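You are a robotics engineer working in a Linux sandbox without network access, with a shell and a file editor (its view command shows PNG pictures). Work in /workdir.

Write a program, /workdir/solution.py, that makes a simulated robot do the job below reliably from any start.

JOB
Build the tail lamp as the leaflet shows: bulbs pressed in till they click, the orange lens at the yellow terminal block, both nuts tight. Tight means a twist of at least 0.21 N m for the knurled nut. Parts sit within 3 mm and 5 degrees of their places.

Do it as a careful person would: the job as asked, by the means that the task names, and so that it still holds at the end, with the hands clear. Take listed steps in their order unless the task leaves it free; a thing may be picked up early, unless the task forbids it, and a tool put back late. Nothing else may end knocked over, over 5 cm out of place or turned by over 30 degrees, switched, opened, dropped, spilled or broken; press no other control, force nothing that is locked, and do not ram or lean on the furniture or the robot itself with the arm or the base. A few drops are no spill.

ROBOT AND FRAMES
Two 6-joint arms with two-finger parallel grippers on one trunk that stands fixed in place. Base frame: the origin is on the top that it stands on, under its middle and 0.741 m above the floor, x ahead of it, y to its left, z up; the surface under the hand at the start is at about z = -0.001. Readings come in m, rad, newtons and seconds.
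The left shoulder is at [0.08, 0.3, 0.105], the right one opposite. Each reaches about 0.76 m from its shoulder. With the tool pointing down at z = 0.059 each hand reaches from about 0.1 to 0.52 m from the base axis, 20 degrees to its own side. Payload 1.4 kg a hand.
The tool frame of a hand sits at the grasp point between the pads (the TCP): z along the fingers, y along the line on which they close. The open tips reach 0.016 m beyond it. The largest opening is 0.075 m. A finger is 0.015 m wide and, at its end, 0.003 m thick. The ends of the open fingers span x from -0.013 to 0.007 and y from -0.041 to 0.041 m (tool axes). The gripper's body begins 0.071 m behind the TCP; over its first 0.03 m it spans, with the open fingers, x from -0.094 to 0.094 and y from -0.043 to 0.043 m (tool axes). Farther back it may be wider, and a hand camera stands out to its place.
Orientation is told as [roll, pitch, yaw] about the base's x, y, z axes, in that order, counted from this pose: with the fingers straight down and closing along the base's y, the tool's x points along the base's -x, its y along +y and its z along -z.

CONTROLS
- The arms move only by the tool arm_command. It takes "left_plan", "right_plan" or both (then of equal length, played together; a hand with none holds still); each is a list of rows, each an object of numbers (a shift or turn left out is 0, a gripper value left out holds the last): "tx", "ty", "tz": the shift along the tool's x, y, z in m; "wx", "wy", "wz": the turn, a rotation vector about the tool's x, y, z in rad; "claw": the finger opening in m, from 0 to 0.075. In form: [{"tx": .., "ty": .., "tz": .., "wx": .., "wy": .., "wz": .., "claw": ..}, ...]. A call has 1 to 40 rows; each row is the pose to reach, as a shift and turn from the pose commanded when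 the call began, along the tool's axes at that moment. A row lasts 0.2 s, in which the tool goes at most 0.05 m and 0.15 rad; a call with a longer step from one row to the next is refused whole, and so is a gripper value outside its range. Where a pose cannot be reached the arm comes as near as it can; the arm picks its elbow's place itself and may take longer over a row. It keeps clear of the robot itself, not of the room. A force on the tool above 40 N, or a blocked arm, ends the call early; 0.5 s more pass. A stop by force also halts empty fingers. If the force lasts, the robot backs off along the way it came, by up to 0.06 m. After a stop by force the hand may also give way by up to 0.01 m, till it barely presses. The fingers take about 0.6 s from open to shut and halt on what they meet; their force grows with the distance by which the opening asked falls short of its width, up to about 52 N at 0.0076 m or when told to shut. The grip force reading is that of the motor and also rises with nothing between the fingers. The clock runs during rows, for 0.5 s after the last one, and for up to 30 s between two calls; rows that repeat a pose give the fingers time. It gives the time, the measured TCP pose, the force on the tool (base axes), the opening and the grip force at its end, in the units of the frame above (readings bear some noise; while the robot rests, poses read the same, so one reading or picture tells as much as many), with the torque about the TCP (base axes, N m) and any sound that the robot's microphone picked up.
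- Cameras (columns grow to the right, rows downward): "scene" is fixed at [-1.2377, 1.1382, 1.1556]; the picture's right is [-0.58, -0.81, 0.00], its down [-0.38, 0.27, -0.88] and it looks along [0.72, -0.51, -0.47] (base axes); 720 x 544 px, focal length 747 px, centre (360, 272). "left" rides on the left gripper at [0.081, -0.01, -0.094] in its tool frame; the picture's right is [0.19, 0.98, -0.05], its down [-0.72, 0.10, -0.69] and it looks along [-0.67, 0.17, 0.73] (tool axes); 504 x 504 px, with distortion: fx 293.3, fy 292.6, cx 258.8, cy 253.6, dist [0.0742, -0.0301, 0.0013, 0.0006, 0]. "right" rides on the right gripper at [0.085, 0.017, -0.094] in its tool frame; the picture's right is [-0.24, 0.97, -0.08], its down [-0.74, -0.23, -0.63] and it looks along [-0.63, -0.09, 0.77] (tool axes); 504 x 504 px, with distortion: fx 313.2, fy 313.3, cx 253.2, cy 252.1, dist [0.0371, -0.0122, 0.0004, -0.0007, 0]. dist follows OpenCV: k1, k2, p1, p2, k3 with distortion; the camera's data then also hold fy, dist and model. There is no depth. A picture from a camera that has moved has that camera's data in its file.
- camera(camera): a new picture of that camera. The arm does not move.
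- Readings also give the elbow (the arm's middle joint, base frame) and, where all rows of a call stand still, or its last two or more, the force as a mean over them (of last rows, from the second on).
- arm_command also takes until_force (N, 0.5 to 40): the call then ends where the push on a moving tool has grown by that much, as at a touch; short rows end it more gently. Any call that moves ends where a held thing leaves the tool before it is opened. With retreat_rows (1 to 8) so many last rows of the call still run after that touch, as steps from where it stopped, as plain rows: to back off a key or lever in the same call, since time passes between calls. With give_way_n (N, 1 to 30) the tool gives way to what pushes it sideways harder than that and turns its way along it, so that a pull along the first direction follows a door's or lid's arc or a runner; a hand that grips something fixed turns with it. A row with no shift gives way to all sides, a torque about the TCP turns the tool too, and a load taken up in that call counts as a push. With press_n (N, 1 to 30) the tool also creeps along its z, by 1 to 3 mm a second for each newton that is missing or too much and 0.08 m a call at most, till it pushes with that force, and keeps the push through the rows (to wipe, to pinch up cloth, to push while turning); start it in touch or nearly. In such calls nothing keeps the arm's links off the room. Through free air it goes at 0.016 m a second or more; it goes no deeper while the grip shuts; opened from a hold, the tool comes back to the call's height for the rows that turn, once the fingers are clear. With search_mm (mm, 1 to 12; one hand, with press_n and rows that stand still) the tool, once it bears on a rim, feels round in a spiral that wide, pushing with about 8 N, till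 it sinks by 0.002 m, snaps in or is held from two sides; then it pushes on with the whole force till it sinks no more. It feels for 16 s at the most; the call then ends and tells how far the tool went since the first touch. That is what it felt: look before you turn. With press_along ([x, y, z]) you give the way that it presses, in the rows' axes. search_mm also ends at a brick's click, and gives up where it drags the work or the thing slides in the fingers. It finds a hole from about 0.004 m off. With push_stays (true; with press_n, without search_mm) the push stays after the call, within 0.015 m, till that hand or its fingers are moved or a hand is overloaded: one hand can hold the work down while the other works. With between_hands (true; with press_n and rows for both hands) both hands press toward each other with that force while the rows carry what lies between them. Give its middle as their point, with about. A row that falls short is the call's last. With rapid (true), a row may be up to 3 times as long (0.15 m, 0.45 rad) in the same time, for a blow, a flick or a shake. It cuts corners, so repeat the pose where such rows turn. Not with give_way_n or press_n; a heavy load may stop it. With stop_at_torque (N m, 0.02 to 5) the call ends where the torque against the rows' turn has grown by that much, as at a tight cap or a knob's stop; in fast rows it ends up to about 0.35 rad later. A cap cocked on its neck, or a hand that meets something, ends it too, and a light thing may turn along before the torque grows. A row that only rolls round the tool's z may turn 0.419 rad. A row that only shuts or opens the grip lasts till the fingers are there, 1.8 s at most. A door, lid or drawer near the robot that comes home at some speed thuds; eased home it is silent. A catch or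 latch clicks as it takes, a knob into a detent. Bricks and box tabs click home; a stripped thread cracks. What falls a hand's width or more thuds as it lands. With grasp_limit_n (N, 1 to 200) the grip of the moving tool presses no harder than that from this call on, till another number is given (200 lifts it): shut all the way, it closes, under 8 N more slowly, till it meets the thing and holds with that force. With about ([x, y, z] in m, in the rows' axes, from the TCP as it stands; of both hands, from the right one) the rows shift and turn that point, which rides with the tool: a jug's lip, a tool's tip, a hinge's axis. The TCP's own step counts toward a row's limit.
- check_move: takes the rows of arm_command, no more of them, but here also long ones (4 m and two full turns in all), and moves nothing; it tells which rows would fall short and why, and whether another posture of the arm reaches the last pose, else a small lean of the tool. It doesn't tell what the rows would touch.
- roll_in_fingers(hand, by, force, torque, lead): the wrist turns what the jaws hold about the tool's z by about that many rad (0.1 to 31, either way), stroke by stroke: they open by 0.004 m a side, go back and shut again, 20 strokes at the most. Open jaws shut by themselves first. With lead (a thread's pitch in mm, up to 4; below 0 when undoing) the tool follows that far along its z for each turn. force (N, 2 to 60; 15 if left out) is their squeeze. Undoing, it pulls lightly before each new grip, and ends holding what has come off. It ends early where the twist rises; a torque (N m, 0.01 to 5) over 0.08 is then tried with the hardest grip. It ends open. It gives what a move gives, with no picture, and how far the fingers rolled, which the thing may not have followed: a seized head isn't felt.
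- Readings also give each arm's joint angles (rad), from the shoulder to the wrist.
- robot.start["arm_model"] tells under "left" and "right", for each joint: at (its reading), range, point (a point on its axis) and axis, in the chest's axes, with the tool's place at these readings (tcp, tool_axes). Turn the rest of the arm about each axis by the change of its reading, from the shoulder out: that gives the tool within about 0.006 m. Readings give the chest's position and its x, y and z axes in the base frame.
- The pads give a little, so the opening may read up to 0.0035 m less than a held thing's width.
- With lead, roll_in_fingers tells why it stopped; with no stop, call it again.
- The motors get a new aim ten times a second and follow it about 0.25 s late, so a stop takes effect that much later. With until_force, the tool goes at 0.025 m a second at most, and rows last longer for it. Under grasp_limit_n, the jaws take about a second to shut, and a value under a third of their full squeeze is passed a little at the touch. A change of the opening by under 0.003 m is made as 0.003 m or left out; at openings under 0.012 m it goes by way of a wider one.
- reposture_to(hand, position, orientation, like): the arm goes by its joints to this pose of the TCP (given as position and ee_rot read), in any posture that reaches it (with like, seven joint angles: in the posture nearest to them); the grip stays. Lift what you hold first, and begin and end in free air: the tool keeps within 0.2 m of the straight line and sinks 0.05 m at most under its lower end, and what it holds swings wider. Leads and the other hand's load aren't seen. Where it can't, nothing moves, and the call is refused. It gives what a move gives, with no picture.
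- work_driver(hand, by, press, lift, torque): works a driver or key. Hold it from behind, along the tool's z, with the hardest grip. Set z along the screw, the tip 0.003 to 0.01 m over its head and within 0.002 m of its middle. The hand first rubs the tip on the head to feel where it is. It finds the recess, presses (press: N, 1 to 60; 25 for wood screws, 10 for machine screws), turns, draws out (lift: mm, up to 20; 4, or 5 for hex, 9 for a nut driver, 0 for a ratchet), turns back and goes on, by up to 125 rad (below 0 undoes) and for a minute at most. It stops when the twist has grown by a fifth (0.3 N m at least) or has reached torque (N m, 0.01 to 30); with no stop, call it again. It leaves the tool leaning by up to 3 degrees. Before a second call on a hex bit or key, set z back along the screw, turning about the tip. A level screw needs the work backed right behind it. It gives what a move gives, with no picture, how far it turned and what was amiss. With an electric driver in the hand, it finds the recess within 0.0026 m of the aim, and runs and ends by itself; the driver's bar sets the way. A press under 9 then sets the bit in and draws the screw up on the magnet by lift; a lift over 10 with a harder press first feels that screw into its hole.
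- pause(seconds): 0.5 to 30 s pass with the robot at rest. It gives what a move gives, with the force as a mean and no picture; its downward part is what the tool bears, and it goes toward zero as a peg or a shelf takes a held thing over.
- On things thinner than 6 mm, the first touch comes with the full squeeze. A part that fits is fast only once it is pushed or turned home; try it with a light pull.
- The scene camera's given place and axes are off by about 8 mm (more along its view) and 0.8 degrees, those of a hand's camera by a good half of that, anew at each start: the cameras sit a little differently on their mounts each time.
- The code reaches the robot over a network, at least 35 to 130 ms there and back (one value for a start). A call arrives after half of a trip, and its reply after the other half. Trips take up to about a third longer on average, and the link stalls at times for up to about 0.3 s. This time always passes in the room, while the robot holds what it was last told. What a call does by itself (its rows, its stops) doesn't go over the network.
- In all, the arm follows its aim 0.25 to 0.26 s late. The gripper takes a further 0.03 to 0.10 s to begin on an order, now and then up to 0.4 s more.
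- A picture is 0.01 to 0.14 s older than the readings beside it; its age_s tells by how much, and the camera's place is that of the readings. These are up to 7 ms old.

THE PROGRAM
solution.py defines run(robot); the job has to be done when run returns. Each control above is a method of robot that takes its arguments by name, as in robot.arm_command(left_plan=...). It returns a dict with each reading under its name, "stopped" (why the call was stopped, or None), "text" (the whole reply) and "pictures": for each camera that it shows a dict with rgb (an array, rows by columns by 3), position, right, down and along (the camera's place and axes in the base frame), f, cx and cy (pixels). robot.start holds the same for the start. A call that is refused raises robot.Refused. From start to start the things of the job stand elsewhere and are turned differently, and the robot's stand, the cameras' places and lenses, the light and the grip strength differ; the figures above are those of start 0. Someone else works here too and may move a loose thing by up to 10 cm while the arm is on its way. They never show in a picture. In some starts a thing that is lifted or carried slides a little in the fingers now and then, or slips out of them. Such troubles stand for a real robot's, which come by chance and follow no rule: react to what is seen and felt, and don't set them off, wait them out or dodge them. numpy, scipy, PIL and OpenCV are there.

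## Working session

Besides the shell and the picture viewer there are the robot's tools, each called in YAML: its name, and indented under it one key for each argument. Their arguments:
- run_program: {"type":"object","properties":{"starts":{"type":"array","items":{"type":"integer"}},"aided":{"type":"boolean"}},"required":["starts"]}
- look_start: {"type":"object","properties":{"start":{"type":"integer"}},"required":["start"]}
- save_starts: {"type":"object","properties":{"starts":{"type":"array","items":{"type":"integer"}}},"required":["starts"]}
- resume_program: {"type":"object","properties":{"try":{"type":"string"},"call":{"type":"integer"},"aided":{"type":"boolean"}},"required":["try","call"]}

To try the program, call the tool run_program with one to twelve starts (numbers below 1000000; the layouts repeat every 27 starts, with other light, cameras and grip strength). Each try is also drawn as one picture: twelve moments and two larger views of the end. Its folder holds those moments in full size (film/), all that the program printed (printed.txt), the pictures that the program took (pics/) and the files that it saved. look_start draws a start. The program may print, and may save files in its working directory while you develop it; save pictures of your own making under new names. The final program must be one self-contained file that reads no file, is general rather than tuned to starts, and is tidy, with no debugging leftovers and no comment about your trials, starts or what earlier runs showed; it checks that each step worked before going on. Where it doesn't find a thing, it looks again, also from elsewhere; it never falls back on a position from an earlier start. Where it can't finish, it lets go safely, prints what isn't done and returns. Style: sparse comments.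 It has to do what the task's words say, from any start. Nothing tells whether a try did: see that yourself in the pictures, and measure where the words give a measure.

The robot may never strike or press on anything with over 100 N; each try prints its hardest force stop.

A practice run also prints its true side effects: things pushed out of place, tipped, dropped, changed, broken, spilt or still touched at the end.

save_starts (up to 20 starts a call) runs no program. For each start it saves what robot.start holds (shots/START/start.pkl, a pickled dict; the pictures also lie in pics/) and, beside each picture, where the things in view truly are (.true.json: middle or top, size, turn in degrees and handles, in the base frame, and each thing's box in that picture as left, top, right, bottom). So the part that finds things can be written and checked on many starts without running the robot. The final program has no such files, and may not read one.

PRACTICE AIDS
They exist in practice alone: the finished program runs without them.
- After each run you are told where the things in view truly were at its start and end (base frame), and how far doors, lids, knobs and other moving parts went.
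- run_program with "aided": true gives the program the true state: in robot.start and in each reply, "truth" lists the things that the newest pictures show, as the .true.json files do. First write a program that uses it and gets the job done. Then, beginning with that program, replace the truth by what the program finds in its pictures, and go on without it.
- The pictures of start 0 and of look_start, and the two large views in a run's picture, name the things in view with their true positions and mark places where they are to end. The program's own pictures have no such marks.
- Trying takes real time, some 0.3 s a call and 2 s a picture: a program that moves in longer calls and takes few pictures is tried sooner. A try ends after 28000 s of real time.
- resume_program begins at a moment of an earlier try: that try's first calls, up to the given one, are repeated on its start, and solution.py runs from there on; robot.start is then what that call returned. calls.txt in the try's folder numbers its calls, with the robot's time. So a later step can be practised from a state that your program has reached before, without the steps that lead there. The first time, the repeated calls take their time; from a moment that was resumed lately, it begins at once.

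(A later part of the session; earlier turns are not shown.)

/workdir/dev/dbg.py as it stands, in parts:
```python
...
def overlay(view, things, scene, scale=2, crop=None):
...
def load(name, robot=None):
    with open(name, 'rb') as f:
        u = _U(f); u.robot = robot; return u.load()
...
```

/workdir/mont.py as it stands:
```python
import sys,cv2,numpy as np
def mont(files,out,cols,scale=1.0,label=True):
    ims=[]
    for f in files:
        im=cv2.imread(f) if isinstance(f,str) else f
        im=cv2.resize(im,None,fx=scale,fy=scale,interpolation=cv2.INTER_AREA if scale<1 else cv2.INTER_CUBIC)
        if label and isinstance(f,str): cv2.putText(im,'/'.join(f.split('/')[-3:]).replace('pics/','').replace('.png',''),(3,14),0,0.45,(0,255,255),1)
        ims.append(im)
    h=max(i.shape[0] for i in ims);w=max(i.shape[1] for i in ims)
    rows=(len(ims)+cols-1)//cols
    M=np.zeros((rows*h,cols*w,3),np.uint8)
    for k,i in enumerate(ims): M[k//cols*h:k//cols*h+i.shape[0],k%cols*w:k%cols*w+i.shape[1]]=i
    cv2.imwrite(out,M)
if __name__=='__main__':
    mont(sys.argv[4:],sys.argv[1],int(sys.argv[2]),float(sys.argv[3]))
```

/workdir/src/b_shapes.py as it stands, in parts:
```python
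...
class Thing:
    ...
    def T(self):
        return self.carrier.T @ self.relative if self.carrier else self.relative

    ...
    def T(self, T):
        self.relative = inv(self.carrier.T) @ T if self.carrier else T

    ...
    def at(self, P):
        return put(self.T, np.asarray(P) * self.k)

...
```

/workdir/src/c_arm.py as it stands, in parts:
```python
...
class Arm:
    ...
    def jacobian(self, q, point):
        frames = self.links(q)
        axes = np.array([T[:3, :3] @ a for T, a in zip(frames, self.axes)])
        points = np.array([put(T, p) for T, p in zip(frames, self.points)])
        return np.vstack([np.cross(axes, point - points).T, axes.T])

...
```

```bash
cd /workdir && for s in 1 12 20 26; do echo == $s; ./lg 026 $s 22 190; done
```

```text
== 1
PART reflector [0.01 0. 1. ]
 track grasp reflector 0.94 credit 0.98 [ 0.43 -0.45 0.32 1.57 -7.54 -0.57]
105 observe reflector [ 4.54 -1.77 59.15] ax [-1.48 0.41] yaw 179.88 sup [ 0.93 163. 0.88 122. 0.45 7. 0.88 29. ] trim [-0.35 -1.17 -0.64 -4.32 0.11 0.86] grip [-19.12 -0.46 19.37] [ 0.04 14
109 observe reflector [ 2.68 -1.23 56.2 ] ax [-0.17 -0.23] yaw 179.86 sup [ 0.92 163. 0.94 122. 0.64 7. 0.85 29. ] trim [ 0.89 -1.3 0.14 -1.47 -0.93 -1.82] grip [-19.11 -0.47 19.37] [ 0.07 1
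112 observe reflector [ 1.5 -1. 67.04] ax [-0.52 0.22] yaw 179.97 sup [ 0.92 163. 0.94 137. 0.2 1. 0.89 34. ] trim [ 0.36 -1.36 -0.42 -2.81 0.68 -2.04] grip [-19.13 -0.48 19.38] [-0.02 14.95
116 observe reflector [ 0.78 -0.6 38.16] ax [-0.34 -0.1 ] yaw 179.78 sup [ 0.91 157. 0.85 103. 0.59 33. 0.54 32. ] trim [ 0.34 -1.15 -0.59 -2.18 1.05 -1.74] grip [-19.21 -0.41 19.46] [ 0.27 
119 observe reflector [ 0.44 -0.93 28.15] ax [ 0.15 -0.03] yaw 179.90 sup [ 0.9 158. 0.76 87. 0.71 57. 0.45 25. ] trim [-0.44 -0.87 -0.19 -1.48 0.42 1.14] grip [-19.17 -0.41 19.33] [ 0.12 14
 track sits reflector 0.81 credit 0.84 [-0.06 -0.08 0.1 -0.63 -6.41 -0.59]
124 SITS True reflector [ 0.16 -0.52 25.12] ax [-0.06 -0.38] yaw -179.98
PART bulb [0.03 0.05 1. ]
 track grasp bulb 0.66 credit 0.66 [ 0.26 0.29 1.59 -254.73 480.76 -16.34]
SETBACK a pose is out of reach
 track grasp bulb 0.71 credit 0.71 [ 0.49 0.21 2.5 -300.6 520.42 21.36]
SETBACK a pose is out of reach
 track grasp bulb 0.71 credit 0.71 [ 0.28 0.23 1.76 -411.06 448.68 -5.97]
SETBACK a pose is out of reach
AttributeError: 'NoneType' object has no attribute 'kind'

== 12
107 observe reflector [18.94 3.38 54.96] ax [-4.34 0.2 ] yaw 179.08 sup [ 0.82 207. 0.87 175. 0.61 38. 0.79 59. ] trim [ 0.21 -0.85 -0.13 -1.96 1.84 0.35] grip [-52.18 0.5 38.47] [ 0.64 24.6
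111 observe reflector [18.77 1.73 47.97] ax [-5.03 0.52] yaw 178.93 sup [ 0.82 204. 0.81 172. 0.63 40. 0.73 61. ] trim [ 0.36 -1.73 -0.14 -4.13 1.17 0.27] grip [-51.31 0.47 40.32] [ 0.29 26.
114 observe reflector [18.28 1.65 54.11] ax [-7.68 0.89] yaw 178.85 sup [ 0.84 199. 0.86 183. 0.67 45. 0.79 64. ] trim [-0.19 -1.45 -0.29 -4.8 3.52 -0.22] grip [-49.58 0.39 43.28] [-0.05 29.
118 observe reflector [18.79 1.67 48. ] ax [-4.98 0.76] yaw 178.85 sup [ 0.79 198. 0.85 183. 0.67 40. 0.68 60. ] trim [ 0.16 -2.59 -0.11 -6.33 5.25 -1.39] grip [-48.27 0.47 45.06] [-0.32 32.
121 observe reflector [18.64 1.48 49.95] ax [-5.87 0.97] yaw 178.77 sup [ 0.78 196. 0.86 184. 0.72 48. 0.73 61. ] trim [-0.35 -2.45 -0.82 -7.48 6.44 -0.92] grip [-47.79 0.42 45.95] [-0.39 32
125 observe reflector [18.77 1.42 48. ] ax [-4.98 0.78] yaw 178.67 sup [ 0.76 191. 0.85 185. 0.76 44. 0.7 59. ] trim [-0.01 -3.01 -0.04 -7.35 5.25 -0.93] grip [-46.52 0.33 47.56] [-0.46 34.9
128 observe reflector [18.55 1.51 51.04] ax [-6.36 1.19] yaw 178.72 sup [ 0.78 190. 0.9 186. 0.77 56. 0.73 61. ] trim [-0.63 -3.22 -1.29 -9.45 7.48 0.45] grip [-45.33 0.3 49.05] [-0.66 36.8 
132 observe reflector [18.75 1.71 47.84] ax [-5.03 1.08] yaw 178.84 sup [ 0.79 186. 0.85 186. 0.71 58. 0.72 60. ] trim [-0.01 -3.81 -0.25 -8.07 8.03 -0.75] grip [-43.92 0.2 50.49] [-0.87 38.
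135 observe reflector [18.72 1.52 47.86] ax [-5.04 1.23] yaw 178.79 sup [ 0.78 186. 0.85 187. 0.74 58. 0.7 61. ] trim [ -0.77 -3.97 -1.64 -11.7 10.1 0.35] grip [-43.94 0.2 50.66] [-0.83 38.8
139 observe reflector [18.62 1.76 47.85] ax [-5. 1.1] yaw 178.83 sup [ 0.73 184. 0.83 186. 0.82 61. 0.71 59. ] trim [ -0.11 -4.6 -0.41 -11.16 9.13 -2.9 ] grip [-42.11 0.16 52.59] [-0.94 41.4
142 observe reflector [18.63 1.83 47.97] ax [-5.05 1.21] yaw 178.87 sup [ 0.75 184. 0.85 189. 0.79 64. 0.7 58. ] trim [ -0.84 -4.79 -1.91 -13.22 9.51 -0.61] grip [-41.96 0.14 52.77] [-1. 41.
146 observe reflector [18.62 1.86 47.73] ax [-5.1 0.96] yaw 178.77 sup [ 0.78 183. 0.83 187. 0.76 70. 0.62 52. ] trim [ -0.28 -5.54 -0.73 -11.95 10.35 -1.4 ] grip [-39.71 0.13 54.6 ] [-0.81 
149 observe reflector [18.52 1.66 47.75] ax [-5.13 1.36] yaw 178.72 sup [ 0.79 182. 0.87 190. 0.78 73. 0.73 52. ] trim [ -0.84 -5.92 -2.47 -14.39 13.56 -0.27] grip [-39.42 0.17 54.97] [-0.67
153 observe reflector [18.49 1.75 47.81] ax [-5.04 1.79] yaw 178.85 sup [ 0.66 180. 0.9 188. 0.76 102. 0.67 48. ] trim [ -0.02 -6.84 -1.11 -13.91 14.42 -2.02] grip [-36.82 0.11 56.68] [-0.48
 track check_hold reflector 0.61 credit 0.47 [ -0.01 -1.01 -1.82 -19.26 -0.11 7.56]
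156 observe reflector [18.31 1.7 47.86] ax [-5.09 1.48] yaw 178.93 sup [ 0.58 179. 0.88 191. 0.79 107. 0.64 49. ] trim [ -0.81 -6.82 -2.64 -15.66 15.05 0.28] grip [-36.13 0.05 57.52] [-0.34 
 track check_hold reflector 0.63 credit 0.57 [ 1.36 -3.16 -12.84 -201.29 -12.59 -11.01]
160 observe reflector [-12.45 6.38 47.37] ax [-6.94 -1.71] yaw -179.98 sup [ 0.45 160. 0.56 168. 0.33 175. 0.47 45. ] trim [ 0.05 -5.78 -3.24 -12.45 14.26 0.23] grip [-24.66 -1.42 65.42] [-0
 track check_hold reflector 0.34 credit 0.00 [ -0.23 1.06 -0.23 28.02 -5.6 -20.92]
 track check_hold reflector 0.40 credit 0.30 [ -0.75 -14.47 -31.35 -528.46 91.9 -36.67]
<run_path>.Setback: the reflector has slipped

== 20
133 observe bulb [-57.3 -1.69 48.87] ax [-0.44 0.02] yaw 132.36 sup [ 0.68 33. 0.7 33. 0.82 35. 0.66 78. ] trim [-0.67 0.39 -0.37 2. 3.29 0.64] grip [-2.61 0.14 39.71] [-0.99 -2.83 -9.3 ] H 
BEFORE [-58.23 0.08 14.37] ax [0.26 0.07] yaw 125.19 [ 0. -0.7 7.1]
138 arm_command {'heard': 'snap'}
CLICK True [-57.3 -0.21 12.89] ax [0.1 0.37] yaw 125.15 [ 0.8 -1.3 12.3]
144 SITS True bulb [-56.07 -0.03 14.04] ax [-0.1 0.12] yaw 125.39
PART bulb [-0.01 -0. 1. ]
 track grasp bulb 0.76 credit 0.76 [ -0.91 -0.43 1. 9.81 -19.48 -25.05]
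 track observe bulb 0.87 credit 0.87 [-0.59 0.23 1.02 -3.11 2.82 87.18]
163 observe bulb [-0.42 -0.56 48.19] ax [-0.29 0.25] yaw 58.53 sup [ 0.76 34. 0.81 22. 0.79 57. 0.78 89. ] trim [ 0.04 0.1 -0.28 -0.26 1.62 -0.7 ] grip [ 1.54 0.04 38.06] [-0.26 4.45 7.09] H
BEFORE [ 0.25 -0.09 14.49] ax [ 0.39 -0.15] yaw 65.44 [-0.7 1.6 7.4]
169 arm_command {'heard': 'snap'}
CLICK True [-0.51 -0.3 13.06] ax [0.59 0.04] yaw 65.52 [ 0.6 -1.6 19. ]
175 SITS True bulb [ 0.11 0.42 13.72] ax [0. 0.02] yaw 65.68
PART bulb [0.13 0.98 0.15]
 track grasp bulb 0.74 credit 0.74 [ 2.05 -0.1 0.83 17.96 -60.67 -64.88]
189 settle left 1.9 -> 2.0 in 5 [-0.65 0.5 -2.26]
 track observe bulb 0.85 credit 0.85 [ 0.41 -0.12 -0.09 -2.42 37.34 -120.7 ]
200 observe bulb [55.08 -2.97 49.69] ax [0.02 4.7 ] yaw 69.66 sup [ 0.81 39. 0.86 25. 0.82 51. 0.8 68. ] trim [-0.03 0.34 -0.09 -1.04 2.74 1.57] grip [18.61 -0.22 31.77] [ 4.3 44.99 10.01] H
 track grasp bulb 0.76 credit 0.76 [ 0.12 0.29 3.18 -431.98 -317.28 8.5 ]
218 settle left 8.6 -> 8.8 in 5 [-2.39 4.69 -9.15]
<run_path>.Setback: the fingers met something at the bulb

== 26
135 observe bulb [-56.92 6.74 52.36] ax [ -2.62 -18.83] yaw 41.72 sup [ 0.62 30. 0.8 21. 0.73 89. 0.58 66. ] trim [ 0.57 0.01 -0.41 0. 0.17 -0.49] grip [-4.74 0.56 37.79] [-2.89 -6.87 8.33] 
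BEFORE [-55.68 0.29 15.27] ax [0.29 0.25] yaw 44.92 [-2.3 0.4 5.6]
141 arm_command {'heard': 'snap'}
CLICK True [-55.47 0.89 13.31] ax [0.43 0.59] yaw 44.88 [-0.5 -0.8 17.4]
147 SITS True bulb [-56.06 -0.19 14. ] ax [-0.05 0. ] yaw 44.88
PART bulb [0. 0.01 1. ]
 track grasp bulb 0.71 credit 0.71 [ -0.77 -0.75 0.31 3.06 -26.61 0.45]
 track observe bulb 0.75 credit 0.75 [ -0.8 0.9 1.28 -18.09 22.21 -50.92]
165 observe bulb [ 0.07 -2.2 49.73] ax [-0.01 2.11] yaw 50.81 sup [ 0.65 33. 0.71 30. 0.69 74. 0.51 79. ] trim [ 0.19 -0.2 -0.29 0.46 0.61 0.41] grip [ 1.5 -0.41 36.45] [1.06 5.67 6.45] H [2
BEFORE [ 0.1 -0.03 14.31] ax [0.03 0.23] yaw 58.19 [-0.9 0.3 7.4]
171 arm_command {'heard': 'snap'}
CLICK True [-0.48 -0.48 12.65] ax [0.3 0.6] yaw 58.20 [ 0.9 -0.1 18.2]
177 SITS True bulb [ 0.13 -0.16 13.94] ax [0.03 0.05] yaw 58.35
PART bulb [ 0.01 -0.98 0.21]
 track grasp bulb 0.60 credit 0.44 [ 4.94 -0.63 0.3 514.3 19.79 9.52]
SETBACK the bulb is no longer where it was seen
 track grasp bulb 0.63 credit 0.58 [ 5.07 -2.02 0.07 559.51 94.64 210.44]
SETBACK a pose is out of reach
 track grasp bulb 0.60 credit 0.55 [ 4.44 -0.34 0.81 481.09 18.43 19.56]
SETBACK a pose is out of reach
AttributeError: 'NoneType' object has no attribute 'kind'
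```

```bash
cd /workdir && ls runs/026_start{1,20,26}/o*grasp_bulb.jpg && python3 mont.py v/m.jpg 2 0.8 $(ls runs/026_start1/o*grasp_bulb.jpg | head -1) $(ls runs/026_start20/o*grasp_bulb.jpg | tail -2) $(ls runs/026_start26/o*grasp_bulb.jpg | tail -1)
```

```text
runs/026_start1/o0129_grasp_bulb.jpg
runs/026_start1/o0137_grasp_bulb.jpg
runs/026_start1/o0140_grasp_bulb.jpg
runs/026_start20/o0119_grasp_bulb.jpg
runs/026_start20/o0150_grasp_bulb.jpg
runs/026_start20/o0181_grasp_bulb.jpg
runs/026_start20/o0211_grasp_bulb.jpg
runs/026_start26/o0123_grasp_bulb.jpg
runs/026_start26/o0153_grasp_bulb.jpg
runs/026_start26/o0183_grasp_bulb.jpg
runs/026_start26/o0186_grasp_bulb.jpg
runs/026_start26/o0189_grasp_bulb.jpg
```

View /workdir/v/m.jpg

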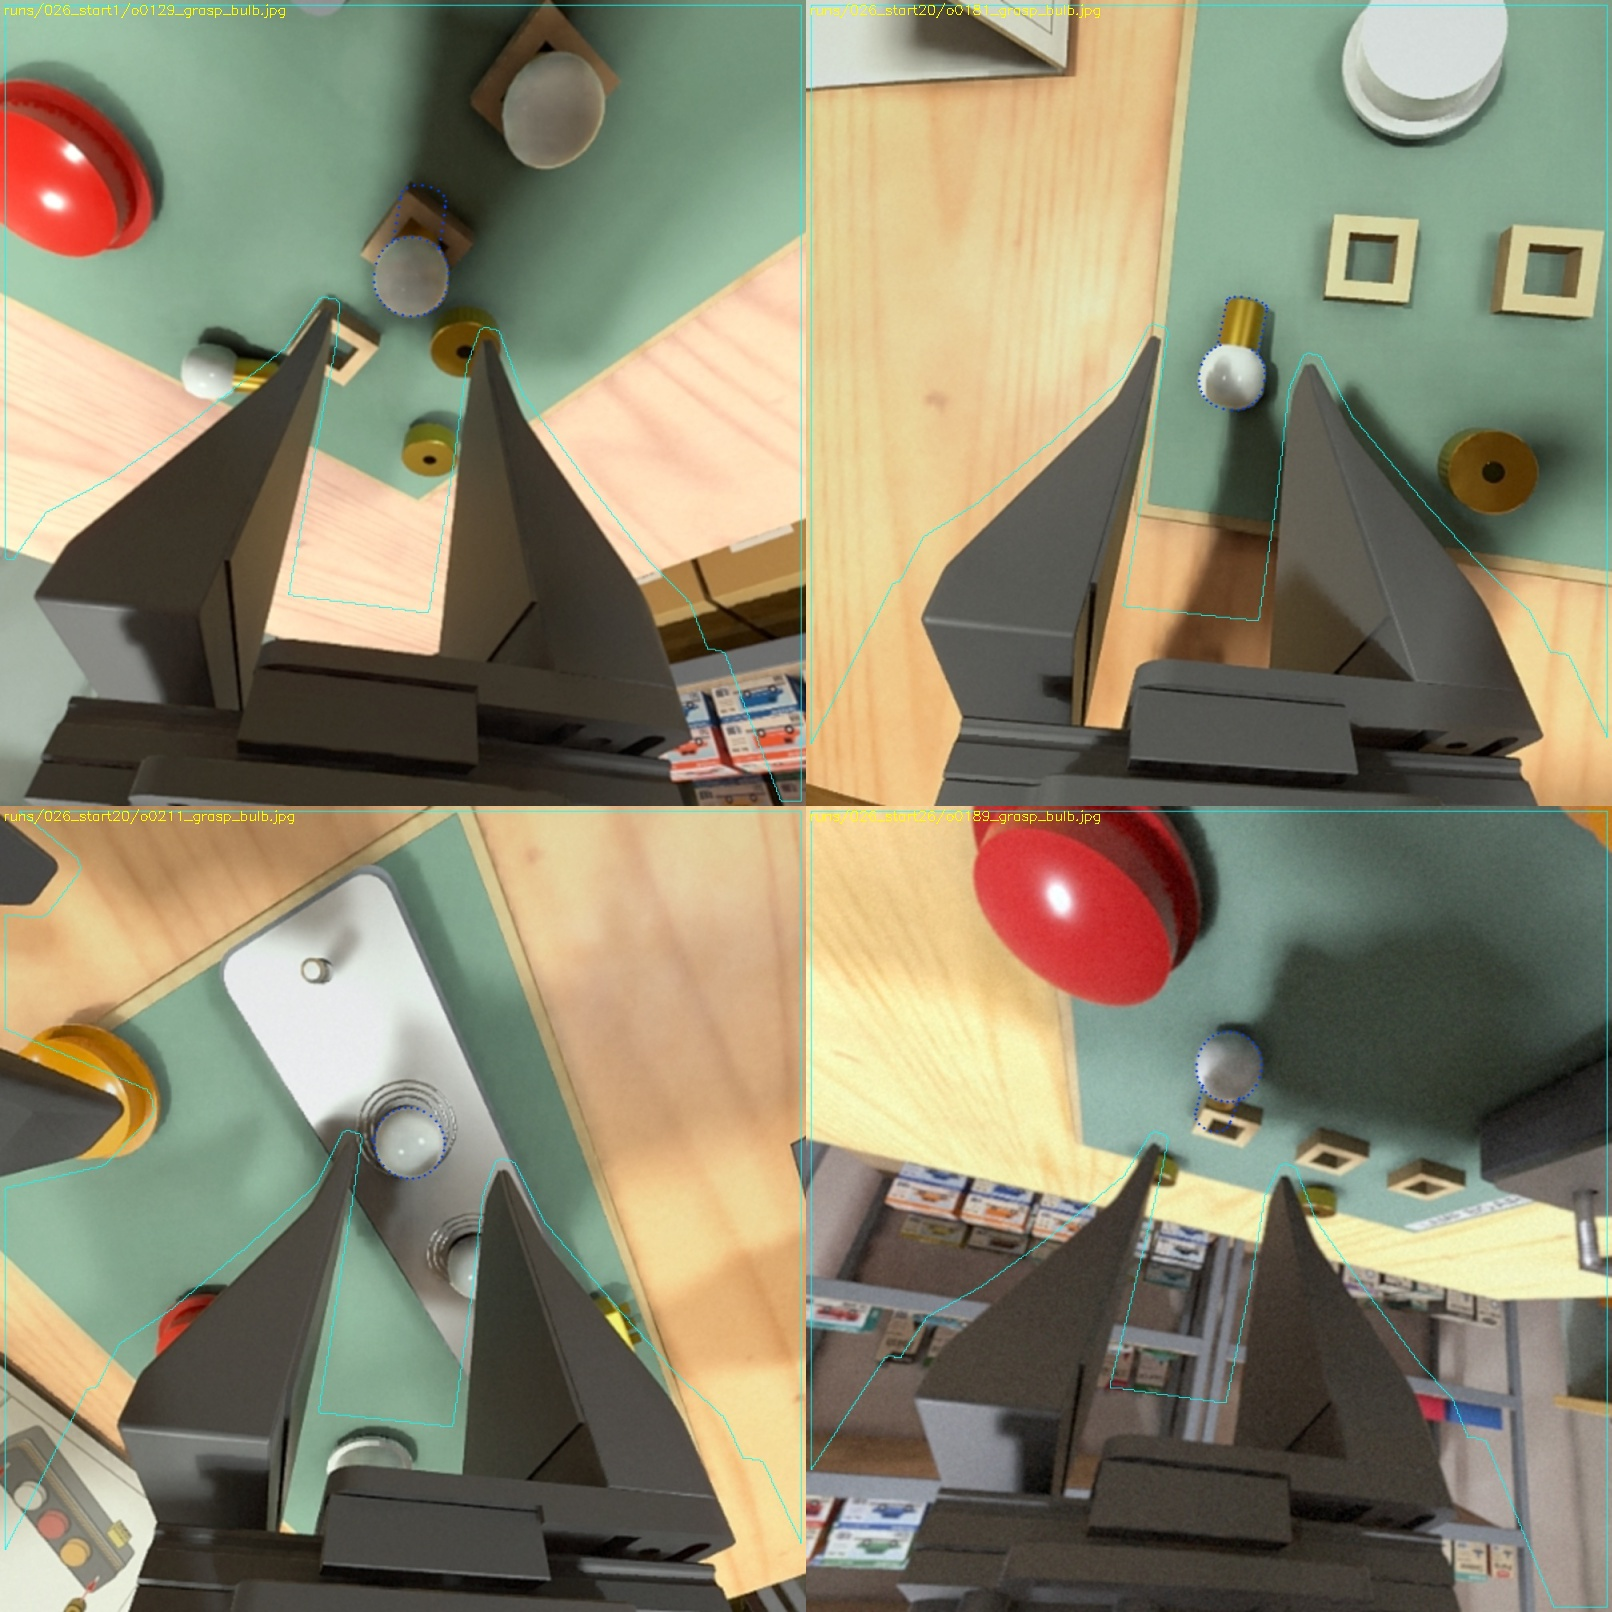

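```bash
cd /workdir && cat > dev/lib.py <<'EOF'
import sys, subprocess, os
os.environ['OMP_NUM_THREADS']='1'
subprocess.run(['bash','-c','cat src/[a-h]_*.py dev/dbg.py > /tmp/lib0.py'],cwd='/workdir'); sys.path.insert(0,'/tmp')
from lib0 import *
class R:
    class Refused(Exception): pass
    def check_move(self, **k): return {'text': 'ok'}
def get(run, name):
    r = R(); r.start = load(f'/workdir/runs/{run}/ck_survey.pkl', r)[2] if os.path.exists(f'/workdir/runs/{run}/ck_survey.pkl') else None
    return load(f'/workdir/runs/{run}/{name}.pkl', r)
def rel(cell, t):
    M = inv(cell.housing.T) @ t.T
    return f'{M[:3, 3] / cell.k} ax {np.degrees(M[:2, 2])} yaw {np.degrees(np.arctan2(M[1, 0], M[0, 0])):.2f}'
EOF
cat > dev/t30.py <<'EOF'
from lib import *
ims=[]
for run,n in (('026_start20','d0133_obs'),('026_start20','d0200_obs'),('026_start20','d0144_sits'),('026_start26','d0165_obs')):
    cell,views,t,arm=get(run,n)
    ims.append(np.vstack([overlay(v,[t],cell.things,5,(t.at(20*Z),400)) for v in views]))
cv2.imwrite('/workdir/v/m.jpg',np.hstack(ims))
for run,n in (('026_start1','d0105_obs'),('026_start12','d0107_obs')):
    cell,views,t,arm=get(run,n)
    J=arm.jacobian(arm.q+arm.offset,t.pivot); print(run, rel(cell,t), 'per N', J@(J[:3].T@-Z/arm.STIFFNESS)*1e3)
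EOF
cd dev && python3 t30.py; cd ..; for r in 022_start0 022_start5 022_start12 024_start5 024_start12 026_start20 026_start26; do grep -m1 "observe reflector" runs/$r/log.txt | cut -c1-70; done
```

```text
026_start1 [ 4.54 -1.77 59.15] ax [-1.48  0.41] yaw 179.88 per N [-0.25 -1.29 -3.56 -9.66  2.66 -0.18]
026_start12 [18.94  3.38 54.96] ax [-4.34  0.2 ] yaw 179.08 per N [ -0.12  -1.89  -5.49 -13.5    2.74  -1.19]
105 observe reflector [ 3.9   1.04 69.5 ] ax [-1.2   0.68] yaw 179.52 
103 observe reflector [ 3.64 -1.27 66.67] ax [-5.31 -0.46] yaw 179.69 
106 observe reflector [ 7.34 -0.78 63.21] ax [-2.34  0.2 ] yaw -179.98
103 observe reflector [ 1.85 -0.1  67.95] ax [-0.99  0.01] yaw 179.94 
106 observe reflector [ 5.94 -0.21 63.15] ax [-2.19  0.22] yaw -179.94
101 observe reflector [ 2.52  0.7  56.2 ] ax [-0.07  0.33] yaw 179.95 
106 observe reflector [ 3.64 -1.74 64.9 ] ax [-1.37  0.29] yaw 179.89 
```

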